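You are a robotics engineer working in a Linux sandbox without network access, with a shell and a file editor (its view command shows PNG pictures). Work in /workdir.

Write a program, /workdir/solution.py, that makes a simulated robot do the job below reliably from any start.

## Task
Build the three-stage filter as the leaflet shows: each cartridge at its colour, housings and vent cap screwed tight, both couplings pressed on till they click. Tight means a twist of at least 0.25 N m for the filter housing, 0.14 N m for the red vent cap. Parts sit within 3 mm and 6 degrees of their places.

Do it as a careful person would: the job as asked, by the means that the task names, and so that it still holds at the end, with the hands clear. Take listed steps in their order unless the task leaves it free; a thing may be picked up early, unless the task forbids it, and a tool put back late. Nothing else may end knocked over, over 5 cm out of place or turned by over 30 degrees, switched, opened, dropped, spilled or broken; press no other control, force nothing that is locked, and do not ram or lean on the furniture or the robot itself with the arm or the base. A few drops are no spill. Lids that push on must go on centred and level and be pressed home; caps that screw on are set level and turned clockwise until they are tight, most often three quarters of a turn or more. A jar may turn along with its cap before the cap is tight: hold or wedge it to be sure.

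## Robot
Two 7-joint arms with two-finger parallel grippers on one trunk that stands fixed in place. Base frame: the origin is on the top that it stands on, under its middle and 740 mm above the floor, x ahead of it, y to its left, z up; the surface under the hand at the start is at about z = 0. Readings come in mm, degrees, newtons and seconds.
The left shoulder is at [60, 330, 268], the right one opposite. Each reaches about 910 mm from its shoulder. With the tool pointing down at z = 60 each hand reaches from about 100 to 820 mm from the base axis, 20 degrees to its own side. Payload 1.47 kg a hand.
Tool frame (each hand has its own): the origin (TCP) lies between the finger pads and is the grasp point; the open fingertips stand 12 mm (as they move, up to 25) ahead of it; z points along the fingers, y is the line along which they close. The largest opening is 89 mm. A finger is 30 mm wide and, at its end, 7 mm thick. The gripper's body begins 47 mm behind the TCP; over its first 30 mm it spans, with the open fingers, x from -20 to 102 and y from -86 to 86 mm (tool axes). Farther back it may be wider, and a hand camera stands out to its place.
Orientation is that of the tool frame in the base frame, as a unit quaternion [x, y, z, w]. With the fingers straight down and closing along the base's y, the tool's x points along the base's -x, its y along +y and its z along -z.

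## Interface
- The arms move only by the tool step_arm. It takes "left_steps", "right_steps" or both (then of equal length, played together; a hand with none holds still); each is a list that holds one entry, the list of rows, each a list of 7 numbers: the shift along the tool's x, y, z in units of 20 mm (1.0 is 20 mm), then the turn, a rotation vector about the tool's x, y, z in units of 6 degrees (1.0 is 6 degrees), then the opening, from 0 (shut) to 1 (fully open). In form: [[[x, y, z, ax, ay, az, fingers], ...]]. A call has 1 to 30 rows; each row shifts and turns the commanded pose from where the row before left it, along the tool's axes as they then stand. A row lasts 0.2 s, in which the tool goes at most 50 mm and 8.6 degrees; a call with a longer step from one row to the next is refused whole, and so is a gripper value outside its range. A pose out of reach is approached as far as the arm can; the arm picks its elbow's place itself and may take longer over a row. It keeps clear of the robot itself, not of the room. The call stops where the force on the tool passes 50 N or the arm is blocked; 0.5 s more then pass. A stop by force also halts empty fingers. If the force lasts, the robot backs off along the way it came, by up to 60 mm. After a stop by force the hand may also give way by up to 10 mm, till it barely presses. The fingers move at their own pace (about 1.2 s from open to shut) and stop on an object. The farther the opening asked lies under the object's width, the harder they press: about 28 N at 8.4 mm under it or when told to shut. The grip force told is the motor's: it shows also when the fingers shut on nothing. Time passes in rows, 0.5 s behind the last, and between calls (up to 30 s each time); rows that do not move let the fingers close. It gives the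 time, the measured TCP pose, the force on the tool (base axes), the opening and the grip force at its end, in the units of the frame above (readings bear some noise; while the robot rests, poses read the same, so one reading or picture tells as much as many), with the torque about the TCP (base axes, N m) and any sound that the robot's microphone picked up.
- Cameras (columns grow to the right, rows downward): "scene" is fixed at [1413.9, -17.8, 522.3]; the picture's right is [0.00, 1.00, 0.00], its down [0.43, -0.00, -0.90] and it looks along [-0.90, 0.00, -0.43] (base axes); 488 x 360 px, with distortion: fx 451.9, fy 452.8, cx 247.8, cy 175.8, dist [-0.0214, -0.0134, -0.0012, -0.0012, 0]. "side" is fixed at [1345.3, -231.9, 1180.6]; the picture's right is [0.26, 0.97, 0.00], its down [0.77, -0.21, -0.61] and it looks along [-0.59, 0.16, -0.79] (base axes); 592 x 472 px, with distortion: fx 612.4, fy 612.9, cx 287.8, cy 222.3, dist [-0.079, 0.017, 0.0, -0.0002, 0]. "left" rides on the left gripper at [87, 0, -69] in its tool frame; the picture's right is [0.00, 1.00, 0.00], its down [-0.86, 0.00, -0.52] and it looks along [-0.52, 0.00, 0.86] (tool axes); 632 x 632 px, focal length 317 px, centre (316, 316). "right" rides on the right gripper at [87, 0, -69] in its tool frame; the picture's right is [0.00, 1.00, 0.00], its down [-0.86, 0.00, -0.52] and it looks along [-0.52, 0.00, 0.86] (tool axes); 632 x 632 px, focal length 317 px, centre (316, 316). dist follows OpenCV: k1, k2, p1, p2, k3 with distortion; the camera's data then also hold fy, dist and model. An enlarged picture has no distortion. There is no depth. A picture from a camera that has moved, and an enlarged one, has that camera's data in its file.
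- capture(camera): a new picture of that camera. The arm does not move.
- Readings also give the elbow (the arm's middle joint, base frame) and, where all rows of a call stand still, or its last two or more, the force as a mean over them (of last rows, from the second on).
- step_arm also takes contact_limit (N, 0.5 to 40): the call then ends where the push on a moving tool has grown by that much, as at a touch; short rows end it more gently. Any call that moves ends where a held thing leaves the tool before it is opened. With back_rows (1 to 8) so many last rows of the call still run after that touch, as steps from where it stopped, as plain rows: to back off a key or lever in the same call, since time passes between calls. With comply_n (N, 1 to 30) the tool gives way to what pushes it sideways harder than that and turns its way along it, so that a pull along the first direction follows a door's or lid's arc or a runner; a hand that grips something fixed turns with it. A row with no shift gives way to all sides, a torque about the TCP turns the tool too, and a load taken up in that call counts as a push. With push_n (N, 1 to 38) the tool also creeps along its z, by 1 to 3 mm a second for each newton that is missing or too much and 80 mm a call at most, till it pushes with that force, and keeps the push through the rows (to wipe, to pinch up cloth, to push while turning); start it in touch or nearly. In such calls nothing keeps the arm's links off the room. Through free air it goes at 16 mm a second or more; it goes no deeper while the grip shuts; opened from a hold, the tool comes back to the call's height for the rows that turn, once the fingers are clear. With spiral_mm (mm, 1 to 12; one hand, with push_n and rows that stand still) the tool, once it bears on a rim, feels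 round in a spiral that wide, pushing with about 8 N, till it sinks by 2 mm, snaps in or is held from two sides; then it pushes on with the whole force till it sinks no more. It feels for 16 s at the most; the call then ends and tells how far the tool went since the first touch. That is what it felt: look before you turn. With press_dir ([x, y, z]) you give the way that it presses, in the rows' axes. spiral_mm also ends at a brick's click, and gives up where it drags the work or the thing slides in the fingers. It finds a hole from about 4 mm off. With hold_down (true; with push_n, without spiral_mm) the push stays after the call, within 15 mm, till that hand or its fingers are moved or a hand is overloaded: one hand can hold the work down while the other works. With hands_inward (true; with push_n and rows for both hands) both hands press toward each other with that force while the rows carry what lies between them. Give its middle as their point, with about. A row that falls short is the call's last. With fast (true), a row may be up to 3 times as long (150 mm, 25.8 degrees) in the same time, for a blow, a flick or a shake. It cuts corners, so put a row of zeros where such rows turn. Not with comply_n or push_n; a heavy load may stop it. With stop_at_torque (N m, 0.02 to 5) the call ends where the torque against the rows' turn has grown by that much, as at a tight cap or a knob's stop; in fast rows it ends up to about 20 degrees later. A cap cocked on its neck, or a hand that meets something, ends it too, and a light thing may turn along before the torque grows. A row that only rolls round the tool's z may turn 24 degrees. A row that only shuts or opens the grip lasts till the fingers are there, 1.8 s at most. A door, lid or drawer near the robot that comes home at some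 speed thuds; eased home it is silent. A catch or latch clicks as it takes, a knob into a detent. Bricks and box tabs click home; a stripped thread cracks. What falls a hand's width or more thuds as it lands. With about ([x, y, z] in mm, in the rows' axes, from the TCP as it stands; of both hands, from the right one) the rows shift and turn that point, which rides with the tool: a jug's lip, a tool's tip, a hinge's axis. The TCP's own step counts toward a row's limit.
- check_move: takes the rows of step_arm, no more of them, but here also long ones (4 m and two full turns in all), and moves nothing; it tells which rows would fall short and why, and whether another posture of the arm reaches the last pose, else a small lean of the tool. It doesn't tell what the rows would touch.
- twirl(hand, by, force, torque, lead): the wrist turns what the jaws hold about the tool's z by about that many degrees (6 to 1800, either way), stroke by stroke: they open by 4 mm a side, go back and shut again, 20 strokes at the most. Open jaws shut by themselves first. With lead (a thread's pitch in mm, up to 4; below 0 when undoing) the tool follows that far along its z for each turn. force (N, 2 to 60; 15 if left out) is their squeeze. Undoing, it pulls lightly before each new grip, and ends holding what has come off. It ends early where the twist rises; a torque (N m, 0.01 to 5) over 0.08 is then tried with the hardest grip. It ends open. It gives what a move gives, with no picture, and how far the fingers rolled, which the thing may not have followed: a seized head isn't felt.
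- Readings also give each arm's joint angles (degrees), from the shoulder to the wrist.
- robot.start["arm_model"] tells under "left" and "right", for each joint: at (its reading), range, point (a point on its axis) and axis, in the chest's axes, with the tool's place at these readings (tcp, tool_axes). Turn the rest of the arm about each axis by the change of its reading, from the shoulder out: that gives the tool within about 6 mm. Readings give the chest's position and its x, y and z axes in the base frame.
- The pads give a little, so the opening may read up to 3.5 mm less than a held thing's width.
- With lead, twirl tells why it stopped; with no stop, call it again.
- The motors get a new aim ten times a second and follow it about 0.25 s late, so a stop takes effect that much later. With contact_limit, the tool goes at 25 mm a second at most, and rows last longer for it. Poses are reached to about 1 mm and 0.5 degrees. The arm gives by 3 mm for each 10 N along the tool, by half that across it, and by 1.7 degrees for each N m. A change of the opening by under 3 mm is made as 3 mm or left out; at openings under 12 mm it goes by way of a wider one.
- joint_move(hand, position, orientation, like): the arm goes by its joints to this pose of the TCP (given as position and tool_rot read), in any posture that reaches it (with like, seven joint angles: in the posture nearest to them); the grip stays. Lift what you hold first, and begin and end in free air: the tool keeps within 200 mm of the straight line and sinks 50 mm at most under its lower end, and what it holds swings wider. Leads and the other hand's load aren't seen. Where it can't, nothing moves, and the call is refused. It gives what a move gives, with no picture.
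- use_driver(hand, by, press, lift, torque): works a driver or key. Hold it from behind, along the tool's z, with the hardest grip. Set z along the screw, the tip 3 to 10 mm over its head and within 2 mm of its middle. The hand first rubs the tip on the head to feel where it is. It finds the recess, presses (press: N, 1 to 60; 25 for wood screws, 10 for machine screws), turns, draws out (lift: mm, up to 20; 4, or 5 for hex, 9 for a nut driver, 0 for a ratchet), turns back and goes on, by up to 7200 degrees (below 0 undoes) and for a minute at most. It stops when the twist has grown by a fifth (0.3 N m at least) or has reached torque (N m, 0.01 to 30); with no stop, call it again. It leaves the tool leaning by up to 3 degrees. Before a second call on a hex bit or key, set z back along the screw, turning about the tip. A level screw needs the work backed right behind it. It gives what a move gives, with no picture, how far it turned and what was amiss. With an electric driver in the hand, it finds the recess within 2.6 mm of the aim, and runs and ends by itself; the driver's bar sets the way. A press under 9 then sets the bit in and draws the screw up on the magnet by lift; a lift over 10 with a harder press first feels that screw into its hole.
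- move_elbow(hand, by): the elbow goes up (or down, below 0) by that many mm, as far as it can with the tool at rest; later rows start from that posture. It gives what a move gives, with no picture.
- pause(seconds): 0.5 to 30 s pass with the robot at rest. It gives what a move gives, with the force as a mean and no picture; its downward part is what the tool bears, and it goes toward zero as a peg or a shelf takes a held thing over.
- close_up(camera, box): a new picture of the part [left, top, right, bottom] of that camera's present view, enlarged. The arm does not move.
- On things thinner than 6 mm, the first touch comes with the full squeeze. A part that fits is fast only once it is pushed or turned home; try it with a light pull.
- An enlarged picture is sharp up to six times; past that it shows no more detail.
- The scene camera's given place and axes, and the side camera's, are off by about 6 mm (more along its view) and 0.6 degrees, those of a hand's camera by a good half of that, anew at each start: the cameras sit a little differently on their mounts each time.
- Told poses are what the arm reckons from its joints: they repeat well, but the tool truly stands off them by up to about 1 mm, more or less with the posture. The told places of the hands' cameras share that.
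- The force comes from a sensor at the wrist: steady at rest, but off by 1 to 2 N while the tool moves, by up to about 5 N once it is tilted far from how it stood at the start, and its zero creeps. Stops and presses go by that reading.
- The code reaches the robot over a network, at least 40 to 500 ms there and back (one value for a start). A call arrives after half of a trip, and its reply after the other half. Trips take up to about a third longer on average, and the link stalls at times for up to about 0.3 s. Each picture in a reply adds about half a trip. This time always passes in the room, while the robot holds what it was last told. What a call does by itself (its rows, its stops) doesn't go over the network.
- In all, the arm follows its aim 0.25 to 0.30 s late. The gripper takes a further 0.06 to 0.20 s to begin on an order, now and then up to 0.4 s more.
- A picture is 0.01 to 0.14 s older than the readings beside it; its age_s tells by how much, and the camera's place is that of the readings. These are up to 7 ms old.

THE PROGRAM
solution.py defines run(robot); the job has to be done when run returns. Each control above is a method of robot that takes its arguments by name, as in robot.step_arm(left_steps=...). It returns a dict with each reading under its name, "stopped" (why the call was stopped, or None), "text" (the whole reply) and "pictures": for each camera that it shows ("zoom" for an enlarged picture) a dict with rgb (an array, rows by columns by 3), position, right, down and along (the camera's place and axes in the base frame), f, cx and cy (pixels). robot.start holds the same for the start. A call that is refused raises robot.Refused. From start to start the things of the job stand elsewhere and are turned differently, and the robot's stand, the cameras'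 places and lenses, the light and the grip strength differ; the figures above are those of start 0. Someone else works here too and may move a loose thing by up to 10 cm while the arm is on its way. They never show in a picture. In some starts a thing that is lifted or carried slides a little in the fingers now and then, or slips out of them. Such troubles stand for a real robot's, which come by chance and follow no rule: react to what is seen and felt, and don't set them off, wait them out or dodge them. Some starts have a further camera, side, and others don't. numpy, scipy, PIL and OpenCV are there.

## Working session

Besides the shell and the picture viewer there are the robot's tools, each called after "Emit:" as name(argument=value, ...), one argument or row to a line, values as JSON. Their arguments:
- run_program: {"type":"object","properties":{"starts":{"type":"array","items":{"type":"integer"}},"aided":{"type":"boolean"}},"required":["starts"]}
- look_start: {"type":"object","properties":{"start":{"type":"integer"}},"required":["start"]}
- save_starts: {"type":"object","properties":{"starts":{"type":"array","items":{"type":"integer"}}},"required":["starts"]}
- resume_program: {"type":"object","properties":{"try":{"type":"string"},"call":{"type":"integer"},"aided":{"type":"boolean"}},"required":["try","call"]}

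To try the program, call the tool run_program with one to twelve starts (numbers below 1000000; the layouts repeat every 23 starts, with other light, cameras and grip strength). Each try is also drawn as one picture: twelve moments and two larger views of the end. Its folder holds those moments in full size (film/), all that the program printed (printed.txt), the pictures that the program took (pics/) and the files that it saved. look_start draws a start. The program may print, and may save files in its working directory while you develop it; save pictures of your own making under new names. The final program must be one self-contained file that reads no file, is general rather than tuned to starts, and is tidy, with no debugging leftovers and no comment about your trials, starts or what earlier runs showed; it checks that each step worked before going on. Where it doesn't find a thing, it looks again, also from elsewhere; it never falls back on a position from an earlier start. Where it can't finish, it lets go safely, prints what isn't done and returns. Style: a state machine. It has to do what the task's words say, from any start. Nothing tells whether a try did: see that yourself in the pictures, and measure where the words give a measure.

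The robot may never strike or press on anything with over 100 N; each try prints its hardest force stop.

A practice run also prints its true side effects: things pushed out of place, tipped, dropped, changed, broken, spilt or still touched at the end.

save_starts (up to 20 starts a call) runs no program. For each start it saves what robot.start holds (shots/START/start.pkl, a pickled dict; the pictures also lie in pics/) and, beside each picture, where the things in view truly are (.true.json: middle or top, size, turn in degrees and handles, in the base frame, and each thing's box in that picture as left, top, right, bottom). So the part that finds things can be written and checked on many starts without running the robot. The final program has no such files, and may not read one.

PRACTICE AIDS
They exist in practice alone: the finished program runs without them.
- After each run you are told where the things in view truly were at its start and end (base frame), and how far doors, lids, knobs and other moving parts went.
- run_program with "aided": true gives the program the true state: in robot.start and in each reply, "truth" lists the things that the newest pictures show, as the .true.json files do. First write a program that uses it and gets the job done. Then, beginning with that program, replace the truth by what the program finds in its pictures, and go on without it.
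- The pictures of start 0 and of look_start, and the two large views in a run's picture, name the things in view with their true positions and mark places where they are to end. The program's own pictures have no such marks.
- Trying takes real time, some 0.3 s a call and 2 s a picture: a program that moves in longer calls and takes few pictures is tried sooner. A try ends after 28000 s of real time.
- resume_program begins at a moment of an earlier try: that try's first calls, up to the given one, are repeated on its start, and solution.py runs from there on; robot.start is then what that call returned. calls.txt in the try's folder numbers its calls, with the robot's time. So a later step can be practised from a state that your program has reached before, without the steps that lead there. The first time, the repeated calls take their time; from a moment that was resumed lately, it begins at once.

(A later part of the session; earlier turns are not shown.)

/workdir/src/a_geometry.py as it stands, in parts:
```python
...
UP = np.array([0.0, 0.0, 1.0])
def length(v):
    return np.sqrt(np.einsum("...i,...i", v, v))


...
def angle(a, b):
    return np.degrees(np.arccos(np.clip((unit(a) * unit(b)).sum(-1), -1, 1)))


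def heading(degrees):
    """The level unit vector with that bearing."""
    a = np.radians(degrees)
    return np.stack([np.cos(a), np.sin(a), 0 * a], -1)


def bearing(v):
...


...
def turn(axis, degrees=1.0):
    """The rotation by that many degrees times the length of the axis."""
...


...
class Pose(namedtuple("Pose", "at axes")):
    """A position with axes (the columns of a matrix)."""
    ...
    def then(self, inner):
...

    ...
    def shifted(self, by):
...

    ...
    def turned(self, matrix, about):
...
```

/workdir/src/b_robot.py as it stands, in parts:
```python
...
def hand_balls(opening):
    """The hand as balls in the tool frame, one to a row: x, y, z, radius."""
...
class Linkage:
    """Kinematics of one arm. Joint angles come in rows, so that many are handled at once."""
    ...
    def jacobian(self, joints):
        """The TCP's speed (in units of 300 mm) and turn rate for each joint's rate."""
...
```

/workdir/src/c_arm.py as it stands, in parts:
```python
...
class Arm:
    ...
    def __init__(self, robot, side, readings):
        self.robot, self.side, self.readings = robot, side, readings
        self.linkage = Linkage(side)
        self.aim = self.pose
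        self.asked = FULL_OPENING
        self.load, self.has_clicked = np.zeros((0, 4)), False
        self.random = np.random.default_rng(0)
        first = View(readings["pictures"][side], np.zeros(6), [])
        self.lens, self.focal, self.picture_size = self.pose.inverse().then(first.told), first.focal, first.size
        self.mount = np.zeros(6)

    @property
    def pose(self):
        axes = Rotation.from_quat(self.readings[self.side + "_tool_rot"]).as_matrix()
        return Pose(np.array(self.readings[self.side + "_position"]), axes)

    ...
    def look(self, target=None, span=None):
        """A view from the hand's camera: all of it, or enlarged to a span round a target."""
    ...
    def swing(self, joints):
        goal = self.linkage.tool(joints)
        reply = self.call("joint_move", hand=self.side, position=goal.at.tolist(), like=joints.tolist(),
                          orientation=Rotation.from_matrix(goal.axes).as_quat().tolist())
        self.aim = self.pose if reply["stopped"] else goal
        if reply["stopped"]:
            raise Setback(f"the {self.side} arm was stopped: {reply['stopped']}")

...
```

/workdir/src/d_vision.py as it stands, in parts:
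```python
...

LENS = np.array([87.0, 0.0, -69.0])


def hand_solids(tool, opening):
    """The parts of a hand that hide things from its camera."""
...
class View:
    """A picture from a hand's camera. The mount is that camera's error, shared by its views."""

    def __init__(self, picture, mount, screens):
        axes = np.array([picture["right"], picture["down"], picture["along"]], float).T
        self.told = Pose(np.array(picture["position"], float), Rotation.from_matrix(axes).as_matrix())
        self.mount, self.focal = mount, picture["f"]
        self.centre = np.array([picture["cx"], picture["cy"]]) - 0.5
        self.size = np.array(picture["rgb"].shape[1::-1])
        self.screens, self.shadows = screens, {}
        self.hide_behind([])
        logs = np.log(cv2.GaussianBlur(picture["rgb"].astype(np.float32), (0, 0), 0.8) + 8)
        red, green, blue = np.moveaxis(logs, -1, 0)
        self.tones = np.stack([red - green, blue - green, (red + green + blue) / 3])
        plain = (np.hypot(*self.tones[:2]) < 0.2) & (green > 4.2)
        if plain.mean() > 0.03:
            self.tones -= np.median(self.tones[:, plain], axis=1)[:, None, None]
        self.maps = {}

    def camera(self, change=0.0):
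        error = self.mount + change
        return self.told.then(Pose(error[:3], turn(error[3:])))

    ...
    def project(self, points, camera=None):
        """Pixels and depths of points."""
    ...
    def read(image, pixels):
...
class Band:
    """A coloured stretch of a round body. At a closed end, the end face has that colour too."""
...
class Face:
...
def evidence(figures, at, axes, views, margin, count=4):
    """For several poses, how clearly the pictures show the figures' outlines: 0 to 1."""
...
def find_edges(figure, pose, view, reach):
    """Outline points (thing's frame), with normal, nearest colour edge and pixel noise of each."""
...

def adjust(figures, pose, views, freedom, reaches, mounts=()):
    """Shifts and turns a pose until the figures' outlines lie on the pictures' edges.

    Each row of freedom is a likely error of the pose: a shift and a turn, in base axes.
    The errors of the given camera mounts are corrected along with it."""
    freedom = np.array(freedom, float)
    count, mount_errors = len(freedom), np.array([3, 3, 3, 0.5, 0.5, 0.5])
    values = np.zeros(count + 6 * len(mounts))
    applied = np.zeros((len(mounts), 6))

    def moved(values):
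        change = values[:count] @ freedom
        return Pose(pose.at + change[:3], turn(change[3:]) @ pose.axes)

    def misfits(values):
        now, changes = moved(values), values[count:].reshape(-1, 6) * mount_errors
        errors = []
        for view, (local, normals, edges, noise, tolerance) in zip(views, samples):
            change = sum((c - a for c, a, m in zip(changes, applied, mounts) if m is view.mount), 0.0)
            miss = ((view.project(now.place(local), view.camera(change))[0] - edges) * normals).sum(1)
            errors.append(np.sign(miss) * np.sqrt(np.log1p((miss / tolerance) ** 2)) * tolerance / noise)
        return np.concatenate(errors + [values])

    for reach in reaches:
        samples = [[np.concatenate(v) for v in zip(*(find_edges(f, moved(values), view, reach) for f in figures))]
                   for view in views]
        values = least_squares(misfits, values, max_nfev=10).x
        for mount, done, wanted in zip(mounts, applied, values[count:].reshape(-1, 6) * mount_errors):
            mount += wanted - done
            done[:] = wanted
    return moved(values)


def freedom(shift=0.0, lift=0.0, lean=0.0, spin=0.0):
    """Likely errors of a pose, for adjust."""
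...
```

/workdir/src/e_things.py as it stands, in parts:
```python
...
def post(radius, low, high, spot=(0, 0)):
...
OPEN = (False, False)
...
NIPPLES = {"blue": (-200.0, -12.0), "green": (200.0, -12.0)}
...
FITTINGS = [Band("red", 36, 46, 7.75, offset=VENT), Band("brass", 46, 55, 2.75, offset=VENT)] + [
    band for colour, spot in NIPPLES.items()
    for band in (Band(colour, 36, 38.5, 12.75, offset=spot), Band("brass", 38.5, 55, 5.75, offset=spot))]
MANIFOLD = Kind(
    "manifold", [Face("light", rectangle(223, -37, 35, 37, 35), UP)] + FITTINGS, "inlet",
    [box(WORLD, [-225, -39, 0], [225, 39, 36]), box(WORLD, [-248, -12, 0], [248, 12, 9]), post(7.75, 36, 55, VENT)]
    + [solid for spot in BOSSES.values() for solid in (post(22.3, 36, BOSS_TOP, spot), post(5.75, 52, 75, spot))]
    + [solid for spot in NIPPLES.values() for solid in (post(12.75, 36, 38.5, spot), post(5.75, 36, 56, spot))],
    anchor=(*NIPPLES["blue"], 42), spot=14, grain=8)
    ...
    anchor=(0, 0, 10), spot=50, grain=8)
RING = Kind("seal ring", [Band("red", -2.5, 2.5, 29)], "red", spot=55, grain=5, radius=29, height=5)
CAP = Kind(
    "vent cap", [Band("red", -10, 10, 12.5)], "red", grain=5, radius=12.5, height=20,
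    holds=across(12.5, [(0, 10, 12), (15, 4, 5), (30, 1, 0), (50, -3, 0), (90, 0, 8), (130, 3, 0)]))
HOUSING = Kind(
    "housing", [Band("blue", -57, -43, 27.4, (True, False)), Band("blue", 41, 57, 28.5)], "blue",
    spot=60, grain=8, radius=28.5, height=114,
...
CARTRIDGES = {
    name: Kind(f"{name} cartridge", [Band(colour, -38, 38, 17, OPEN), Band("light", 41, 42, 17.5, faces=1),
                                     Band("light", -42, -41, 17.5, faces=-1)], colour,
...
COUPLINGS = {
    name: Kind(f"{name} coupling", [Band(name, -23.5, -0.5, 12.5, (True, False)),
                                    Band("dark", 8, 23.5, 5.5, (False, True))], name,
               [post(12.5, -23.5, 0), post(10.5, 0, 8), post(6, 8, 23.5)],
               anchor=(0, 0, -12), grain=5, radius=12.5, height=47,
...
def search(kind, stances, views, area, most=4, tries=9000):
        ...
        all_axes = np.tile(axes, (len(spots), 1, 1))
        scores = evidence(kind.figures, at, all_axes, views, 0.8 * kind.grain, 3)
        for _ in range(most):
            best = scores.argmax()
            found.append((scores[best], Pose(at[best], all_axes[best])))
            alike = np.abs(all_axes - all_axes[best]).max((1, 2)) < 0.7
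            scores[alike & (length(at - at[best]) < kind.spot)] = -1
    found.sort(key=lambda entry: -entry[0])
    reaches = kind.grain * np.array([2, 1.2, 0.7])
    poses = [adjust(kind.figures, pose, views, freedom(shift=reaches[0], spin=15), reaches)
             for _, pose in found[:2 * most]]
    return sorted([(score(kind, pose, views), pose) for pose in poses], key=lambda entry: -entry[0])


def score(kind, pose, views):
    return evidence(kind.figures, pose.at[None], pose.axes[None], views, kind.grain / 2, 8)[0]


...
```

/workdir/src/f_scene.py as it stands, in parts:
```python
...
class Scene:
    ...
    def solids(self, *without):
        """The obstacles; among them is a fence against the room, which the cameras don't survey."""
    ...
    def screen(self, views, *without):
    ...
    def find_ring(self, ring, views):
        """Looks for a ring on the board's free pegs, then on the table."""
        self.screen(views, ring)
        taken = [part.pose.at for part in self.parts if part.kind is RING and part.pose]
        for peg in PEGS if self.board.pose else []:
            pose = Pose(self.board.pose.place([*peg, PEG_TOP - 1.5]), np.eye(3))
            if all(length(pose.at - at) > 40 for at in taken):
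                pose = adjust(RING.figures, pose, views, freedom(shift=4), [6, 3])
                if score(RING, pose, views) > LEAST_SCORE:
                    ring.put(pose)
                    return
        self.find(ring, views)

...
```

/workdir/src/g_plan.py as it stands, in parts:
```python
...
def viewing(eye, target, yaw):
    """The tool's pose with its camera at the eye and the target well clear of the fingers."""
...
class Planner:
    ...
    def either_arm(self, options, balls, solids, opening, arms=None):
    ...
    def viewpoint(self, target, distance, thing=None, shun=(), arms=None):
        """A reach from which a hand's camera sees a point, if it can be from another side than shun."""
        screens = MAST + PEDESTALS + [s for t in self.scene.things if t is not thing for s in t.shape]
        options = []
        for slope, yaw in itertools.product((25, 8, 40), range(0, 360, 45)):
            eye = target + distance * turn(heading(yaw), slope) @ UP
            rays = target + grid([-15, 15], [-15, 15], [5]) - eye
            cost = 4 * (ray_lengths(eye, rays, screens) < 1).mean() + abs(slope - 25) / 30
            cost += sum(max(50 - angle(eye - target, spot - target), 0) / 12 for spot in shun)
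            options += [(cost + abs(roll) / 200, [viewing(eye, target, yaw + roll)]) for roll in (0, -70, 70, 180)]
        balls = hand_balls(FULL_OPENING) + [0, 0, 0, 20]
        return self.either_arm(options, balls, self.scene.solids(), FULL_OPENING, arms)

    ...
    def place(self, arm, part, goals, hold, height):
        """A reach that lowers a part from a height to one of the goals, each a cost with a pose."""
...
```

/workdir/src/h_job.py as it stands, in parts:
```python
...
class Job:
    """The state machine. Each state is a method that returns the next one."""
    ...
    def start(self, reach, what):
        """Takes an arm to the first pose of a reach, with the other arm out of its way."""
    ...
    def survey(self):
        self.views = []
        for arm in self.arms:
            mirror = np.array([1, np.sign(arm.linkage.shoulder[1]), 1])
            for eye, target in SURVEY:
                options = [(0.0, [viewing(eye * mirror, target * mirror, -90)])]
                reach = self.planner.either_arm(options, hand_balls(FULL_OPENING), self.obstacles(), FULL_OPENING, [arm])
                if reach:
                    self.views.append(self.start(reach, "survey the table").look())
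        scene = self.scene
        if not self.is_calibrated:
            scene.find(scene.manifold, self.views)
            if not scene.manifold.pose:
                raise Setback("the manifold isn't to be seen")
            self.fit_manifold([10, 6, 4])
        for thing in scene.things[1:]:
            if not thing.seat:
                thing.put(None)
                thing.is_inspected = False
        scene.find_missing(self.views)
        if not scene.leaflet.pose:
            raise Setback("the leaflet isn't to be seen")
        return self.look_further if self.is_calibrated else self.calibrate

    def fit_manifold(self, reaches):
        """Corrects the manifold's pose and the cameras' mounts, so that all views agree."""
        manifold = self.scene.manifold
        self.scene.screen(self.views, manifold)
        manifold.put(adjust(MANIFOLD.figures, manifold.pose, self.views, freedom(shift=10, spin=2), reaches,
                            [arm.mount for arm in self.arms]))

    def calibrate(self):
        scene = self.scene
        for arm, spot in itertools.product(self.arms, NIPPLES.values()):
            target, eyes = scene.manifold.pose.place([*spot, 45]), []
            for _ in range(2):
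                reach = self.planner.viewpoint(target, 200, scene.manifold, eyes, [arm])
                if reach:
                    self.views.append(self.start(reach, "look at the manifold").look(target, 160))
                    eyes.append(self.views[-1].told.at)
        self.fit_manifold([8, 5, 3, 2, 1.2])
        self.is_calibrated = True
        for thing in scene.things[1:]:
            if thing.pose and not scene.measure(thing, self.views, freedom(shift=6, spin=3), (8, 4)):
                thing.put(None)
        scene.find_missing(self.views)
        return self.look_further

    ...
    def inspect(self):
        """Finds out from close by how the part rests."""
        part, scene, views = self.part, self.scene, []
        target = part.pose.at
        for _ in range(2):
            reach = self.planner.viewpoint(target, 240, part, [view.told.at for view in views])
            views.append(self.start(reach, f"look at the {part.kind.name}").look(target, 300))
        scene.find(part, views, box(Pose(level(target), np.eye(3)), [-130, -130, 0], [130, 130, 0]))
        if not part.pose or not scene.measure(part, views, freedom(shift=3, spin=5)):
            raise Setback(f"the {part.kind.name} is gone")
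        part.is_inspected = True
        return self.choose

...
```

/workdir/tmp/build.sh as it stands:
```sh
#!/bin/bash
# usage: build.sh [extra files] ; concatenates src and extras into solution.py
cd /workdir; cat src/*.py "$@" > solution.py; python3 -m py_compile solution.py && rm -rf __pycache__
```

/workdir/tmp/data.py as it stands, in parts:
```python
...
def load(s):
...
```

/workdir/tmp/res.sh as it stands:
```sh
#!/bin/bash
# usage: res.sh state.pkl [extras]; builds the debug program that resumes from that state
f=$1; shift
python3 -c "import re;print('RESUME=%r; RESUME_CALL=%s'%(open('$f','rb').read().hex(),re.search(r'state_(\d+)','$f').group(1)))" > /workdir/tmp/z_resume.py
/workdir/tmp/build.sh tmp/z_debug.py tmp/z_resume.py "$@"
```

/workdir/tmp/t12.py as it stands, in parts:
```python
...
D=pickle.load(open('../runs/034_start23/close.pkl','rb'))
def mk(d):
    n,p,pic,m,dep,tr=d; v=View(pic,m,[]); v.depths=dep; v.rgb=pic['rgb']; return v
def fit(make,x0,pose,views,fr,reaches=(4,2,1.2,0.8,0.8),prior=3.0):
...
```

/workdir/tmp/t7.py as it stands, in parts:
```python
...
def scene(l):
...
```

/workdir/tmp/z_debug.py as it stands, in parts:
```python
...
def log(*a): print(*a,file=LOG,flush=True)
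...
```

```bash
cd /workdir && python3 - <<'E'
import pickle
for s in range(40):
    st=pickle.load(open(f'shots/{s}/start.pkl','rb'))
    print(s,[(c,round(st['pictures'][c]['f'],1),st['pictures'][c]['rgb'].shape[:2],st['pictures'][c]['cx'],st['pictures'][c].get('dist')) for c in('left','right')]) if s%5==0 or any(st['pictures'][c].get('dist') for c in('left','right')) else None
E
cat > tmp/t_collect.py <<'E'

def collect(s):
    out=[]; rng=np.random.default_rng(1); sc=s.scene
    for arm in s.arms:
        for spot in NIPPLES.values():
            target=sc.manifold.pose.place([*spot,45]); n=0
            for roll in range(0,360,45):
                for k in range(6):
                    eye=target+rng.uniform(150,230)*turn(heading(rng.uniform(0,360)),rng.uniform(5,40))@UP
                    r=s.planner.either_arm([(0,[viewing(eye,target,roll)])],hand_balls(89)+[0,0,0,20],sc.solids(),89,[arm])
                    if r: break
                if not r: continue
                s.start(r,'look'); v=arm.look(target,160); sc.screen([v],sc.manifold)
                out.append((s.arms.index(arm),v.picture,v.depths,arm.joints,tuple(arm.pose),spot))
    pickle.dump(out,open('close.pkl','wb'))
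    return None
collect.__name__='collect'
Job.choose=collect
E
tmp/res.sh runs/032_start23/state_66.pkl tmp/t_collect.py
```

```text
0 [('left', 317.3, (632, 632), 316.0, None), ('right', 317.3, (632, 632), 316.0, None)]
5 [('left', 317.3, (632, 632), 316.0, None), ('right', 317.3, (632, 632), 316.0, None)]
10 [('left', 317.3, (632, 632), 316.0, None), ('right', 317.3, (632, 632), 316.0, None)]
15 [('left', 317.3, (632, 632), 316.0, None), ('right', 317.3, (632, 632), 316.0, None)]
20 [('left', 317.3, (632, 632), 316.0, None), ('right', 317.3, (632, 632), 316.0, None)]
25 [('left', 317.3, (632, 632), 316.0, None), ('right', 317.3, (632, 632), 316.0, None)]
30 [('left', 317.3, (632, 632), 316.0, None), ('right', 317.3, (632, 632), 316.0, None)]
35 [('left', 317.3, (632, 632), 316.0, None), ('right', 317.3, (632, 632), 316.0, None)]
```

Emit:
resume_program(
  try="032_start23",
  call=66,
)

```text
start 23: the program ran to its end; ended at 285 s after 124 calls; force stops 0; side effects: none; picture: runs/035_start23/film.png
truly, at the start (base frame, mm): red seal ring middle [430.0, -57.0, 21.0], turned -6.0 degrees; white sediment cartridge middle [168.0, -73.0, 42.0], turned 154.0 degrees; red seal ring middle [515.0, -66.0, 21.0], turned -6.0 degrees; black carbon cartridge middle [345.0, -19.0, 42.0], turned 165.0 degrees; red seal ring middle [599.0, -75.0, 21.0], turned -6.0 degrees; orange ceramic cartridge middle [247.0, -98.0, 42.0], turned -162.0 degrees; filter housing middle [857.0, 59.0, 29.0], turned -76.0 degrees; filter housing middle [871.0, -83.0, 29.0], turned -77.0 degrees; filter housing middle [745.0, -193.0, 29.0], turned 42.0 degrees; blue hose coupling middle [197.0, 36.0, 13.0], turned 46.0 degrees; green hose coupling middle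 [188.0, 241.0, 13.0], turned -109.0 degrees; red vent cap middle [600.0, -209.0, 10.0], turned -119.0 degrees; filter leaflet middle [615.0, 300.0, 133.0], turned 12.0 degrees; seal board middle [515.0, -66.0, 11.0], turned -6.0 degrees
truly, at the end (base frame, mm): red seal ring middle [430.0, -57.0, 21.0], turned -6.0 degrees; white sediment cartridge middle [168.0, -73.0, 42.0], turned 154.0 degrees; red seal ring middle [515.0, -66.0, 21.0], turned -6.0 degrees; black carbon cartridge middle [345.0, -19.0, 42.0], turned 165.0 degrees; red seal ring middle [599.0, -75.0, 21.0], turned -6.0 degrees; orange ceramic cartridge middle [247.0, -98.0, 42.0], turned -162.0 degrees; filter housing middle [857.0, 59.0, 29.0], turned -76.0 degrees; filter housing middle [871.0, -83.0, 29.0], turned -77.0 degrees; filter housing middle [745.0, -193.0, 29.0], turned 42.0 degrees; blue hose coupling middle [197.0, 36.0, 13.0], turned 46.0 degrees; green hose coupling middle [188.0, 241.0, 13.0], turned -109.0 degrees; red vent cap middle [600.0, -209.0, 10.0], turned -119.0 degrees; seal board middle [515.0, -66.0, 11.0], turned -6.0 degrees; filter leaflet middle [615.0, 300.0, 133.0], turned 12.0 degrees
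```

```bash
cd /workdir/tmp && cat > t15.py <<'E'
from dev import *
import pickle
D=pickle.load(open('../runs/035_start23/close.pkl','rb'))
man=Pose(np.array([500,40,0.]),np.eye(3))
Ls=[Linkage('left'),Linkage('right')]
obs=[]
for k,pic,dep,q,tool,spot in D:
    v=View(pic,np.zeros(6),[]); v.depths=dep
    # fit the camera to the fixed manifold: per-view own mount with wide priors
    adjust(FITTINGS,man,[v],freedom(shift=0.001),[10,6,4,2,1.2,.8],[v.mount])
    S=[np.concatenate(x) for x in zip(*(find_edges(f,man,v,.8) for f in FITTINGS))]
    obs.append((k,v,q,Pose(*tool),S,spot))
def model(x,mode):
    r=[]
    m=Pose(man.at+[x[0],x[1],0],turn(UP,x[2]))
    for k,v,q,tool,S,spot in obs:
        cam=v.told; 
        if mode>=1:
            J=Ls[k].jacobian(q); d=J@np.radians(x[15+7*k:22+7*k]); cam=cam.turned(turn(np.degrees(d[3:])),tool.at).shifted(d[:3]*300)
        if mode>=2: cam=cam.shifted(x[29+3*k:32+3*k])
        mo=x[3+6*k:9+6*k]; cam=cam.then(Pose(mo[:3],turn(mo[3:])))
        loc,n,e,no,tol=S; px,dep=v.project(m.place(loc),cam)
        r.append(((px-e)*n).sum(1)*dep/v.focal)
    return r,m
for mode in(0,1,2):
    pri=np.r_[[30,30,3],np.tile([3,3,3,.4,.4,.4],2),[.1]*14,[1]*6]
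    f=lambda x:np.r_[np.concatenate([e/np.sqrt(len(e))/.25 for e in model(x,mode)[0]]),x/pri]
    x=least_squares(f,np.zeros(35),loss='soft_l1').x; r,m=model(x,mode)
    print(mode,np.round(x[:3],2),'\n',np.round(x[3:15],2).tolist(),'\n',np.round(x[15:],2).tolist())
    sh=[]
    for (k,v,q,tool,S,spot),e in zip(obs,r):
        s=np.linalg.lstsq(S[1],e,rcond=None)[0]; sh.append(length(s))
    print(np.round(sh,1),'rms',np.sqrt(np.mean(np.square(sh))).round(2))
E
OMP_NUM_THREADS=1 timeout 500 python3 t15.py
```

```text
0 [-0.7 -0.1  0. ] 
 [0.56, -2.3, 5.35, -0.84, 0.11, -0.86, -1.12, 1.67, -3.72, -1.0, 0.01, 1.09] 
 [0.0, 0.0, 0.0, 0.0, 0.0, 0.0, 0.0, 0.0, 0.0, 0.0, 0.0, 0.0, 0.0, 0.0, 0.0, 0.0, 0.0, 0.0, 0.0, 0.0]
[1.5 1.1 1.3 1.  1.3 1.5 1.6 1.4 0.5 0.8 0.8 0.5 0.9 0.4 0.9 0.4 0.7 0.7 1.2 0.7 1.6 1.5 0.9 1.  0.8 0.7 0.7 0.5 0.7 0.3 0.5] rms 0.98
1 [-0.3 -0.3 -0.1] 
 [0.3, 0.44, 4.57, -0.11, -0.07, 0.08, 0.17, 3.84, -1.95, -0.24, -0.01, -0.13] 
 [0.12, 0.03, -0.01, -0.09, 0.02, -0.02, -0.01, 0.04, 0.03, -0.02, -0.1, -0.01, -0.07, -0.01, 0.0, 0.0, 0.0, 0.0, 0.0, 0.0]
[0.4 0.3 0.2 0.3 0.3 0.2 0.1 0.2 0.1 0.3 0.1 0.4 0.2 0.2 0.1 0.1 0.  0.5 0.1 0.2 0.4 0.3 0.2 0.3 0.2 0.3 0.1 0.1 0.3 0.1 0.2] rms 0.24
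2 [-0.5  0.  -0. ] 
 [0.14, 0.7, 4.61, -0.05, -0.04, 0.13, 0.1, 4.01, -2.06, -0.21, -0.01, -0.07] 
 [0.02, 0.0, 0.0, -0.01, -0.02, -0.0, -0.01, -0.01, -0.01, -0.0, -0.02, -0.01, -0.06, -0.0, -0.22, -0.93, 0.07, 0.22, 0.93, -0.1]
[0.1 0.2 0.1 0.3 0.3 0.2 0.1 0.2 0.1 0.1 0.1 0.3 0.1 0.1 0.1 0.1 0.  0.3 0.2 0.  0.1 0.2 0.1 0.2 0.1 0.2 0.1 0.1 0.2 0.1 0.1] rms 0.16
```

```bash
cd /workdir/tmp && sed -i 's/for mode in(0,1,2):/for mode in(2,):/; s/\[.1\]\*14/[1e-4]*14/' t15.py && cat >> t15.py <<'E'
for (k,v,q,tool,S,spot),e in zip(obs,r): print(k,spot,np.round(np.linalg.lstsq(S[1],e,rcond=None)[0],2),q,int(bearing(v.told.axes[:,0]))) if length(np.linalg.lstsq(S[1],e,rcond=None)[0])>.3 else 0
E
OMP_NUM_THREADS=1 timeout 500 python3 t15.py
```

```text
2 [-0.7 -0.1 -0. ] 
 [0.1, 0.68, 4.57, -0.06, -0.04, 0.16, -0.06, 3.9, -2.15, -0.28, 0.01, -0.02] 
 [0.0, -0.0, -0.0, -0.0, -0.0, -0.0, -0.0, -0.0, -0.0, 0.0, -0.0, 0.0, -0.0, -0.0, -0.44, -1.16, 0.09, 0.45, 1.16, -0.12]
[0.1 0.2 0.1 0.3 0.3 0.1 0.1 0.1 0.1 0.1 0.1 0.4 0.2 0.1 0.  0.1 0.2 0.3 0.1 0.2 0.2 0.3 0.2 0.4 0.1 0.3 0.1 0.1 0.2 0.2 0.1] rms 0.19
0 (200.0, -12.0) [-0.2  0.3] [  27.1   42.4   -2.8   75.    -8.2   50.  -108.4] 130
1 (-200.0, -12.0) [-0.4 -0.1] [ 62.8 -10.4   7.8 152.5 -38.   36.8  54. ] -45
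```

```bash
cd /workdir && python3 - <<'E'
import re
def sub(f,a,b,n=1):
    s=open(f).read(); assert s.count(a)>=1,(f,a); open(f,'w').write(s.replace(a,b))
sub('src/c_arm.py','''        self.linkage = Linkage(side)
        self.aim = self.pose
''','''        self.linkage, self.bias = Linkage(side), np.zeros(len(LIKELY_BIAS))
        self.aim = self.pose
''')
sub('src/c_arm.py','''        first = View(readings["pictures"][side], np.zeros(6), [])''','''        first = View(readings["pictures"][side], self.bias, [])''')
sub('src/c_arm.py','''        self.mount = np.zeros(6)
''','')
sub('src/c_arm.py','''return Pose(np.array(self.readings[self.side + "_position"]), axes)''','''return Pose(self.readings[self.side + "_position"] + self.bias[6:], axes)''')
sub('src/c_arm.py','self.mount','self.bias')
sub('src/c_arm.py','''self.pose if reply["stopped"] else goal''','''self.pose if reply["stopped"] else goal.shifted(self.bias[6:])''')
sub('src/d_vision.py','''LENS = np.array([87.0, 0.0, -69.0])
''','''LENS = np.array([87.0, 0.0, -69.0])
# A bias is what an arm's readings are off by: its camera's shift and turn, then the arm's own shift.
LIKELY_BIAS = np.array([3, 3, 3, 0.4, 0.4, 0.4, 1, 1, 1])
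''')
sub('src/d_vision.py','''    """A picture from a hand's camera. The mount is that camera's error, shared by its views."""''','''    """A picture from a hand's camera. All views of one arm share its bias."""''')
sub('src/d_vision.py','''        error = self.mount + change
        return self.told.then(Pose(error[:3], turn(error[3:])))''','''        bias = self.bias + change
        return self.told.shifted(bias[6:]).then(Pose(bias[:3], turn(bias[3:6])))''')
sub('src/d_vision.py','''    The errors of the given camera mounts are corrected along with it."""
    freedom = np.array(freedom, float)
    count, mount_errors = len(freedom), np.array([3, 3, 3, 0.5, 0.5, 0.5])
    values = np.zeros(count + 6 * len(mounts))
    applied = np.zeros((len(mounts), 6))
''','''    The given biases are corrected along with it."""
    freedom, count = np.array(freedom, float), len(freedom)
    values = np.concatenate([np.zeros(count), *(bias / LIKELY_BIAS for bias in biases)])
''')
sub('src/d_vision.py','''        now, changes = moved(values), values[count:].reshape(-1, 6) * mount_errors
''','''        now, tried = moved(values), biases_in(values)
''')
sub('src/d_vision.py','''sum((c - a for c, a, m in zip(changes, applied, mounts) if m is view.mount), 0.0)''','''sum(new - bias for new, bias in zip(tried, biases) if bias is view.bias)''')
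sub('src/d_vision.py','''    def misfits(values):''','''    def biases_in(values):
        return values[count:].reshape(-1, len(LIKELY_BIAS)) * LIKELY_BIAS

    def misfits(values):''')
sub('src/d_vision.py','''        for mount, done, wanted in zip(mounts, applied, values[count:].reshape(-1, 6) * mount_errors):
            mount += wanted - done
            done[:] = wanted
''','''        for bias, new in zip(biases, biases_in(values)):
            bias[:] = new
''')
sub('src/d_vision.py','mounts=()','biases=()')
sub('src/d_vision.py','self.mount, self.focal = mount,','self.bias, self.focal = bias,')
sub('src/d_vision.py','picture, mount, screens','picture, bias, screens')
sub('src/h_job.py','arm.mount for','arm.bias for')
sub('src/h_job.py',"the cameras' mounts","the arms' biases")
sub('tmp/z_debug.py','.mount','.bias')
sub('tmp/dev.py','np.zeros(6)','np.zeros(9)')
sub('tmp/z_debug.py','a.bias[:]=m','a.bias[:len(m)]=m')
E
cd tmp && python3 - <<'E'
s=open('t12.py').read()
s=s.replace("v=View(pic,m,[]); v.depths","v=View(pic,BI[int(m[1]>0)],[]); v.depths").replace("def mk(d)","BI=np.array([[0.1,0.68,4.57,-0.06,-0.04,0.16,-0.44,-1.16,0.09],[-0.06,3.9,-2.15,-0.28,0.01,-0.02,0.45,1.16,-0.12]])\ndef mk(d)")
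open('t12.py','w').write(s)
E
OMP_NUM_THREADS=1 python3 t12.py
cat > t16.py <<'E'
from dev import *
import pickle
D=pickle.load(open('../runs/035_start23/close.pkl','rb'))
C=pickle.load(open('../runs/032_start23/calib.pkl','rb'))
rng=np.random.default_rng(0); np.set_printoptions(precision=2)
for trial in range(6):
    B=[np.zeros(9),np.zeros(9)]; V=[]
    for pic,k,dep in C[:8]:
        V.append(View(pic,B[k],[]))
    p=adjust(MANIFOLD.figures,Pose(np.array([504,44,0.]),turn(UP,.5)),V,freedom(shift=10,spin=2),[10,6,4],B)
    n=2 if trial<3 else 3
    for k in(0,1):
        for spot in NIPPLES.values():
            c=[d for d in D if d[0]==k and d[5]==spot]; i=rng.integers(8)
            for j in range(n):
                d=c[(i+round(j*8/n))%len(c)]; v=View(d[1],B[k],[]); v.depths=d[2]; V.append(v)
    t0=time.time()
    p=adjust(MANIFOLD.figures,p,V,freedom(shift=10,spin=2),[8,5],B)
    p=adjust(FITTINGS,p,V,freedom(shift=10,spin=2),[3,2,1.2,.8],B)
    print(n,p.at,round(bearing(p.axes[:,0]),2),*B,round(time.time()-t0))
E
OMP_NUM_THREADS=1 python3 t16.py
```

```text
vent cap [-1.14, 8.85, 12.63] [ 598.6 -208.7   10. ] [[600.0, -209.0, 10.0]]
blue coupling [-0.18, 12.43, 6.4, 23.55, 5.24] [196.1  35.7  12.5] [[197.0, 36.0, 13.0]]
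green coupling [0.47, 12.47, 6.42, 22.91, 5.52] [187.  240.7  12.5] [[188.0, 241.0, 13.0]]
orange cartridge [-33.96, 36.59, 16.67, 42.18, 17.3] [246.1 -97.7  42. ] [[247.0, -98.0, 42.0]]
black cartridge [-33.49, 37.0, 16.69, 41.51, 17.76] [344.6 -18.6  42. ] [[345.0, -19.0, 42.0]]
white cartridge [-33.15, 39.16, 17.69, 41.81, 17.32] [167.5 -73.2  42. ] [[168.0, -73.0, 42.0]]
housing [-43.26, 28.44, 45.68, 55.61, 29.05] [ 744.1 -193.2   28.5] [[857.0, 59.0, 29.0], [871.0, -83.0, 29.0], [745.0, -193.0, 29.0]]
seal ring [-0.75, 3.08, 29.1] [429.1 -56.7  20.5] [[430.0, -57.0, 21.0], [515.0, -66.0, 21.0], [599.0, -75.0, 21.0]]
2 [499.31  39.91   0.  ] 0.02 [ 1.01  0.5   4.11 -0.14 -0.31  0.06 -0.34 -1.18  0.39] [-1.07  3.78 -1.21 -0.2   0.31 -0.05  0.34  1.18  0.33] 1
2 [499.35  39.86   0.  ] -0.01 [ 1.1   0.21  4.73 -0.19 -0.28  0.08 -0.36 -1.17 -0.13] [-0.9   3.97 -2.   -0.23  0.31 -0.05  0.36  1.17 -0.15] 1
2 [499.33  39.88   0.  ] 0.01 [ 0.68  0.21  5.12 -0.14 -0.21  0.12 -0.54 -1.24  0.13] [-0.82  4.05 -2.12 -0.23  0.29 -0.1   0.54  1.24 -0.62] 1
3 [499.28  39.95   0.  ] 0.02 [ 0.88  0.09  4.53 -0.21 -0.23  0.02 -0.51 -1.08  0.24] [-0.96  4.   -2.17 -0.25  0.3   0.02  0.51  1.08  0.13] 2
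3 [499.28  39.93   0.  ] -0.0 [ 1.13  0.26  4.37 -0.2  -0.28 -0.02 -0.46 -1.17  0.1 ] [-0.52  3.55 -2.26 -0.37  0.14  0.04  0.46  1.16 -0.33] 2
3 [499.2   39.93   0.  ] 0.0 [ 0.4   1.11  4.84  0.05 -0.17  0.23 -0.52 -1.23 -0.1 ] [-1.2   4.06 -2.42 -0.26  0.31  0.02  0.52  1.23 -0.33] 2
```

```bash
cd /workdir && cat > tmp/ed.py <<'E'
def sub(f,a,b):
    f='/workdir/'+(f if '/' in f else 'src/'+f)
    s=open(f).read(); assert s.count(a)>=1,(f,a); open(f,'w').write(s.replace(a,b))
E
python3 - <<'E'
import sys; sys.path.insert(0,'tmp')
from ed import sub
sub('e_things.py','Band("red", -2.5, 2.5, 29)','Band("red", -2, 2, 29.1)')
sub('e_things.py','Band("red", -10, 10, 12.5)','Band("red", -1.1, 9, 12.6)')
sub('e_things.py','(90, 0, 8), (130, 3, 0)]','(90, 3, 8), (130, 6, 0)]')
sub('e_things.py','Band("blue", -57, -43, 27.4, (True, False)), Band("blue", 41, 57, 28.5)','Band("blue", -57, -43.2, 28.5, (True, False)), Band("blue", 45.5, 56, 29)')
sub('e_things.py','Band(colour, -38, 38, 17, OPEN)','Band(colour, -34, 37, 17, OPEN)')
sub('e_things.py','Band(name, -23.5, -0.5, 12.5','Band(name, -23.5, 0, 12.5')
sub('e_things.py','Band("dark", 8, 23.5, 5.5','Band("dark", 6.5, 23.3, 5.4')
sub('e_things.py','post(10.5, 0, 8), post(6, 8, 23.5)','post(10.5, 0, 7), post(6, 7, 23.5)')
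sub('e_things.py','np.array([2, 1.2, 0.7])','np.array([2, 1.2, 0.7, 0.4])')
sub('e_things.py','''    return evidence(kind.figures, pose.at[None], pose.axes[None], views, kind.grain / 2, 8)[0]''','''    return np.mean([evidence(kind.figures, pose.at[None], pose.axes[None], views, kind.grain / k, 8) for k in (2, 5)])''')
sub('f_scene.py','PEG_TOP - 1.5','PEG_TOP - 0.7')
sub('g_plan.py','''        """A reach from which a hand's camera sees a point, if it can be from another side than shun."""''','''        """A reach from which a hand's camera sees a point; best from another side, and rolled
        another way, than in the views to shun."""''')
sub('g_plan.py','''            cost += sum(max(50 - angle(eye - target, spot - target), 0) / 12 for spot in shun)
            options += [(cost + abs(roll) / 200, [viewing(eye, target, yaw + roll)]) for roll in (0, -70, 70, 180)]
''','''            cost += sum(max(50 - angle(eye - target, view.told.at - target), 0) / 12 for view in shun)
            for roll in (0, -70, 70, 180):
                tool = viewing(eye, target, yaw + roll)
                likeness = sum(max(120 - angle(tool.axes[:, 1], view.told.axes[:, 0]), 0) / 60 for view in shun)
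                options.append((cost + likeness + abs(roll) / 200, [tool]))
''')
sub('h_job.py','''            self.fit_manifold([10, 6, 4])''','''            self.fit_manifold(MANIFOLD.figures, [10, 6, 4])''')
sub('h_job.py','def fit_manifold(self, reaches):','def fit_manifold(self, figures, reaches):')
sub('h_job.py','adjust(MANIFOLD.figures, manifold.pose','adjust(figures, manifold.pose')
sub('h_job.py','''            target, eyes = scene.manifold.pose.place([*spot, 45]), []
            for _ in range(2):
                reach = self.planner.viewpoint(target, 200, scene.manifold, eyes, [arm])
                if reach:
                    self.views.append(self.start(reach, "look at the manifold").look(target, 160))
                    eyes.append(self.views[-1].told.at)
        self.fit_manifold([8, 5, 3, 2, 1.2])
''','''            target, views = scene.manifold.pose.place([*spot, 45]), []
            for distance in (230, 170):
                reach = self.planner.viewpoint(target, distance, scene.manifold, views, [arm])
                if reach:
                    views.append(self.start(reach, "look at the manifold").look(target, 160))
            self.views += views
        self.fit_manifold(MANIFOLD.figures, [8, 5])
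        self.fit_manifold(FITTINGS, [3, 2, 1.2, 0.8])
''')
sub('h_job.py','[view.told.at for view in views])','views)')
E
tmp/build.sh tmp/z_debug.py
```

```text
(no output)
```

Emit:
run_program(
  starts=[23,24],
  aided=true,
)

```text
start 23: the program ran to its end; ended at 729 s after 396 calls; force stops 0; side effects: tri sediment is still touched; picture: runs/036_start23/film.png
truly, at the start (base frame, mm): red seal ring middle [430.0, -57.0, 21.0], turned -6.0 degrees; white sediment cartridge middle [168.0, -73.0, 42.0], turned 154.0 degrees; red seal ring middle [515.0, -66.0, 21.0], turned -6.0 degrees; black carbon cartridge middle [345.0, -19.0, 42.0], turned 165.0 degrees; red seal ring middle [599.0, -75.0, 21.0], turned -6.0 degrees; orange ceramic cartridge middle [247.0, -98.0, 42.0], turned -162.0 degrees; filter housing middle [857.0, 59.0, 29.0], turned -76.0 degrees; filter housing middle [871.0, -83.0, 29.0], turned -77.0 degrees; filter housing middle [745.0, -193.0, 29.0], turned 42.0 degrees; blue hose coupling middle [197.0, 36.0, 13.0], turned 46.0 degrees; green hose coupling middle [188.0, 241.0, 13.0], turned -109.0 degrees; red vent cap middle [600.0, -209.0, 10.0], turned -119.0 degrees; filter leaflet middle [615.0, 300.0, 133.0], turned 12.0 degrees; seal board middle [515.0, -66.0, 11.0], turned -6.0 degrees
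truly, at the end (base frame, mm): red seal ring middle [590.0, 40.0, 37.0], turned 8.0 degrees; white sediment cartridge middle [409.0, 39.0, 157.0], turned 110.0 degrees; red seal ring middle [500.0, 40.0, 37.0], turned 8.0 degrees; black carbon cartridge middle [345.0, -19.0, 42.0], turned 165.0 degrees; red seal ring middle [409.0, 40.0, 37.0], turned 5.0 degrees; orange ceramic cartridge middle [247.0, -98.0, 42.0], turned -162.0 degrees; filter housing middle [857.0, 59.0, 29.0], turned -76.0 degrees; filter housing middle [871.0, -83.0, 29.0], turned -77.0 degrees; filter housing middle [745.0, -193.0, 29.0], turned 42.0 degrees; blue hose coupling middle [197.0, 36.0, 13.0], turned 46.0 degrees; green hose coupling middle [188.0, 241.0, 13.0], turned -109.0 degrees; red vent cap middle [657.0, 60.0, 56.0], turned -171.0 degrees; seal board middle [518.0, -66.0, 11.0], turned -6.0 degrees; filter leaflet middle [615.0, 300.0, 133.0], turned 12.0 degrees
set_on_seat: the white cartridge isn't in the hand as it was taken

start 24: the program ran to its end; ended at 515 s after 286 calls; force stops 0; side effects: none; picture: runs/036_start24/film.png
truly, at the start (base frame, mm): red seal ring middle [402.0, -98.0, 21.0], turned 9.0 degrees; white sediment cartridge middle [177.0, -152.0, 42.0], turned 141.0 degrees; red seal ring middle [486.0, -85.0, 21.0], turned 9.0 degrees; black carbon cartridge middle [272.0, -47.0, 42.0], turned 92.0 degrees; red seal ring middle [570.0, -72.0, 21.0], turned 9.0 degrees; orange ceramic cartridge middle [266.0, -237.0, 42.0], turned -71.0 degrees; filter housing middle [842.0, 13.0, 29.0], turned 83.0 degrees; filter housing middle [756.0, -208.0, 29.0], turned -91.0 degrees; filter housing middle [665.0, -130.0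, 29.0], turned 94.0 degrees; blue hose coupling middle [196.0, -95.0, 13.0], turned -177.0 degrees; green hose coupling middle [135.0, 201.0, 13.0], turned -27.0 degrees; red vent cap middle [589.0, -179.0, 10.0], turned 139.0 degrees; filter leaflet middle [484.0, 281.0, 133.0], turned -19.0 degrees; seal board middle [486.0, -85.0, 11.0], turned 9.0 degrees
truly, at the end (base frame, mm): red seal ring middle [359.0, 39.0, 37.0], turned 6.0 degrees; white sediment cartridge middle [177.0, -152.0, 42.0], turned 141.0 degrees; red seal ring middle [450.0, 40.0, 44.0], turned -22.0 degrees; black carbon cartridge middle [272.0, -47.0, 42.0], turned 92.0 degrees; red seal ring middle [573.0, -72.0, 21.0], turned 9.0 degrees; orange ceramic cartridge middle [266.0, -237.0, 42.0], turned -71.0 degrees; filter housing middle [842.0, 13.0, 29.0], turned 83.0 degrees; filter housing middle [756.0, -208.0, 29.0], turned -91.0 degrees; filter housing middle [665.0, -130.0, 29.0], turned 94.0 degrees; blue hose coupling middle [196.0, -95.0, 13.0], turned -177.0 degrees; green hose coupling middle [135.0, 201.0, 13.0], turned -27.0 degrees; red vent cap middle [607.0, 60.0, 56.0], turned -156.0 degrees; seal board middle [489.0, -84.0, 11.0], turned 9.0 degrees; filter leaflet middle [484.0, 281.0, 133.0], turned -19.0 degrees
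check: the seal ring isn't home
```

```bash
cd /workdir; cat > tmp/lg.sh <<'E'
#!/bin/bash
# usage: lg.sh run [from-regex]; the log without the rows' readings
grep -v '^    #' /workdir/runs/$1/log.txt | cut -c1-200
E
chmod +x tmp/lg.sh; tmp/lg.sh 036_start23; tmp/lg.sh 036_start24 | tail -22
```

```text
raise_arms call 0 t=0 
survey call 4 t=6 
  manifold [501.7  42.1   0. ] 0.02 [[1.46, -1.05, 5.69, -0.11, 0.09, -0.11, -0.01, -0.12, -0.86], [-1.11, 0.7, 0.72, -0.12, -0.04, -0.22, 0.04, 0.1, -0.88]] missing []
calibrate call 31 t=43 
  manifold [499.  40.   0.] -0.02 [[1.2, 0.02, 4.35, -0.3, -0.3, -0.0, -0.47, -1.22, 0.11], [-1.26, 4.59, -3.09, -0.2, 0.36, -0.05, 0.47, 1.22, -0.62]] missing []
look_further call 66 t=122 
choose call 66 t=122 
inspect call 66 t=122 vent cap
  001_inspect vent cap ok=True sc=0.80 at [ 598.6 -208.7   10. ] tilt 0.0 moved [-0.  0.  0.] 0.0 err [-1.4  0.3  0. ] ttilt 0
choose call 77 t=145 
  plan vent cap right slant 15 stop None 2s
fetch call 77 t=145 vent cap
  002_fetch vent cap ok=True sc=0.82 at [ 598.5 -208.9   10. ] tilt 0.0 moved [-0.1 -0.2  0. ] 0.0 err [-1.5  0.1  0. ] ttilt 0
set_on_seat call 92 t=172 vent cap
  003_set_on_seat vent cap ok=True sc=0.62 at [655.   60.3 102.9] tilt 1.6 moved [-1.6 -0.6 -1.9] 1.6 err [-2.  -0.7 -2.1] ttilt 0
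screw_tight call 127 t=213 vent cap
check call 144 t=332 vent cap
  004_check vent cap ok=True sc=0.76 at [656.   60.1  55.3] tilt 1.9 moved [-0.   0.1 -0.7] 1.9 err [-1.   0.1 -0.7] ttilt 0
choose call 149 t=338 
tip_ring call 149 t=338 green coupling
  005_tip_ring seal ring ok=True sc=0.87 at [598.  -75.5  21.3] tilt 0.0 moved [ 0.5 -0.8  0. ] 0.0 err [-1.  -0.5  0.3] ttilt 0
fetch_ring call 168 t=371 seal ring
  006_fetch_ring seal ring ok=True sc=0.86 at [609.4 -75.9  21.4] tilt 18.2 moved [ 4.5  0.4 -0.9] 0.7 err [-0.6  0.1  2.4] ttilt 18
set_ring call 181 t=393 seal ring
  007_set_ring seal ring ok=True sc=0.76 at [608.8 -76.8  91.1] tilt 16.6 moved [-0.1 -0.7 -0.3] 1.6 err [-1.2  0.2  1.1] ttilt 17
  008_set_ring seal ring ok=True sc=0.75 at [409.5  41.6 124.6] tilt 0.3 moved [-0.1  0.3  0.3] 0.3 err [-0.5 -0.4  1.6] ttilt 0
press_ring call 199 t=415 seal ring
  009_press_ring seal ring ok=True sc=0.59 at [408.3  40.3  37.4] tilt 1.5 moved [-0.7  0.2 -5.6] 1.5 err [-0.7  0.3  0.4] ttilt 0
check call 213 t=437 seal ring
  010_check seal ring ok=True sc=0.74 at [409.1  39.7  38.2] tilt 0.5 moved [ 0.1 -0.3  1.7] 0.5 err [ 0.1 -0.3  1.2] ttilt 0
choose call 218 t=445 
tip_ring call 218 t=445 green coupling
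  011_tip_ring seal ring ok=True sc=0.87 at [516.2 -66.2  21.3] tilt 0.0 moved [ 3.2 -1.1  0. ] 0.0 err [-0.8 -0.2  0.3] ttilt 0
fetch_ring call 232 t=469 seal ring
  012_fetch_ring seal ring ok=True sc=0.86 at [526.9 -64.5  21. ] tilt 17.9 moved [ 3.8  2.5 -1.3] 2.7 err [-1.1  0.5  2. ] ttilt 18
set_ring call 245 t=492 seal ring
  013_set_ring seal ring ok=True sc=0.74 at [526.8 -65.7  91.1] tilt 15.5 moved [-0.5 -1.  -0.2] 2.4 err [-1.2  0.3  1.1] ttilt 16
  014_set_ring seal ring ok=True sc=0.74 at [499.7  41.8 124.7] tilt 0.3 moved [0.3 0.3 0.3] 0.2 err [-1.3 -0.2  0.7] ttilt 1
press_ring call 261 t=511 seal ring
  015_press_ring seal ring ok=True sc=0.59 at [498.6  39.7  37.6] tilt 0.8 moved [-0.4 -0.3 -5.4] 0.8 err [-1.4 -0.3  0.6] ttilt 0
check call 275 t=534 seal ring
  016_check seal ring ok=True sc=0.63 at [498.7  39.4  37.7] tilt 0.4 moved [-0.3 -0.6  1.2] 0.4 err [-1.3 -0.6  0.7] ttilt 0
choose call 280 t=541 
tip_ring call 280 t=541 green coupling
  017_tip_ring seal ring ok=True sc=0.87 at [432.1 -57.1  21.3] tilt 0.0 moved [ 3.3 -1.3  0. ] 0.0 err [-0.9 -0.1  0.3] ttilt 0
fetch_ring call 296 t=567 seal ring
  018_fetch_ring seal ring ok=True sc=0.86 at [442.8 -56.   21. ] tilt 17.5 moved [ 3.7  1.8 -1.3] 2.1 err [-1.2 -0.   2. ] ttilt 18
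set_ring call 309 t=589 seal ring
  019_set_ring seal ring ok=True sc=0.74 at [442.6 -57.   91.2] tilt 15.3 moved [-0.7 -1.2  0. ] 2.3 err [-1.4  0.   1.2] ttilt 16
  020_set_ring seal ring ok=True sc=0.74 at [589.3  40.6 124.6] tilt 0.0 moved [-0.   0.2  0.4] 0.0 err [-1.7 -0.4  0.6] ttilt 0
press_ring call 327 t=611 seal ring
  021_press_ring seal ring ok=True sc=0.67 at [589.5  40.   37.7] tilt 0.8 moved [ 0.4  0.  -5.3] 0.8 err [-0.5 -0.   0.7] ttilt 0
check call 341 t=634 seal ring
  022_check seal ring ok=True sc=0.61 at [589.   39.6  37.5] tilt 0.4 moved [-0.  -0.4  1. ] 0.4 err [-1.  -0.4  0.5] ttilt 0
choose call 347 t=642 
inspect call 347 t=642 white cartridge
  023_inspect white cartridge ok=True sc=0.56 at [167.8 -72.8  42. ] tilt 0.0 moved [0.1 0.  0. ] 0.0 err [-0.2  0.2  0. ] ttilt 0
choose call 357 t=657 
inspect call 357 t=657 black cartridge
  024_inspect black cartridge ok=True sc=0.64 at [344.7 -18.5  42. ] tilt 0.0 moved [ 0. -0.  0.] 0.0 err [-0.3  0.5  0. ] ttilt 0
choose call 367 t=676 
inspect call 367 t=676 orange cartridge
  025_inspect orange cartridge ok=True sc=0.68 at [246.  -97.6  42. ] tilt 0.0 moved [0.  0.1 0. ] 0.0 err [-1.   0.4  0. ] ttilt 0
choose call 376 t=691 
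  plan white cartridge left slant 0 stop None 0s
fetch call 376 t=691 white cartridge
  026_fetch white cartridge ok=True sc=0.50 at [167.8 -73.   42. ] tilt 0.0 moved [-0.  -0.2  0. ] 0.0 err [-0.2 -0.   0. ] ttilt 0
set_on_seat call 389 t=717 white cartridge
  027_set_on_seat white cartridge ok=False sc=0.22 at [408.6  38.5 157. ] tilt 0.3 moved [0. 0. 0.] 0.0 err [-0.4 -0.5  0. ] ttilt 0
SETBACK the white cartridge isn't in the hand as it was taken
recover call 396 t=728 white cartridge
END 396
set_ring call 180 t=369 seal ring
  007_set_ring seal ring ok=True sc=0.78 at [389.2 -99.   90.8] tilt 14.0 moved [-1.3  0.5  0.6] 4.2 err [-0.8 -0.   0.8] ttilt 14
  008_set_ring seal ring ok=True sc=0.78 at [359.   38.9 124.1] tilt 0.1 moved [-0.6 -0.3 -0.4] 0.2 err [-1.  -0.1  0.1] ttilt 0
press_ring call 198 t=391 seal ring
  009_press_ring seal ring ok=True sc=0.61 at [359.3  39.   36.8] tilt 0.9 moved [-0.7 -0.6 -6.2] 0.9 err [ 0.3  0.  -0.2] ttilt 0
check call 212 t=412 seal ring
  010_check seal ring ok=True sc=0.70 at [359.4  39.4  37.5] tilt 1.3 moved [-0.5 -0.3  1. ] 1.3 err [0.4 0.4 0.5] ttilt 0
choose call 216 t=417 
tip_ring call 216 t=417 green coupling
  011_tip_ring seal ring ok=True sc=0.87 at [488.2 -85.1  21.3] tilt 0.0 moved [ 2.4 -0.1  0. ] 0.0 err [ 0.2 -0.1  0.3] ttilt 0
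fetch_ring call 235 t=446 seal ring
  012_fetch_ring seal ring ok=True sc=0.86 at [477.1 -86.4  21.1] tilt 18.4 moved [-4.2 -0.2 -1.2] 0.4 err [ 0.1 -0.4  2.1] ttilt 17
set_ring call 249 t=467 seal ring
  013_set_ring seal ring ok=True sc=0.77 at [475.2 -87.8  91. ] tilt 16.3 moved [-1.3 -0.8 -0. ] 2.1 err [-0.8 -0.8  1. ] ttilt 16
  014_set_ring seal ring ok=True sc=0.79 at [450.2  40.2 126.3] tilt 3.1 moved [ 0.5 -0.6  0.9] 3.1 err [-0.8 -0.8  1.3] ttilt 3
press_ring call 267 t=488 seal ring
  015_press_ring seal ring ok=True sc=0.85 at [450.1  39.3  45.6] tilt 12.5 moved [ 0.2 -0.4  2.6] 12.5 err [ 0.1 -0.7  0.6] ttilt 13
check call 281 t=509 seal ring
  016_check seal ring ok=True sc=0.85 at [450.   39.7  44.8] tilt 12.0 moved [0.  0.  8.3] 12.0 err [-0.  -0.3  0.8] ttilt 13
SETBACK the seal ring isn't home
recover call 286 t=515 seal ring
END 286
```

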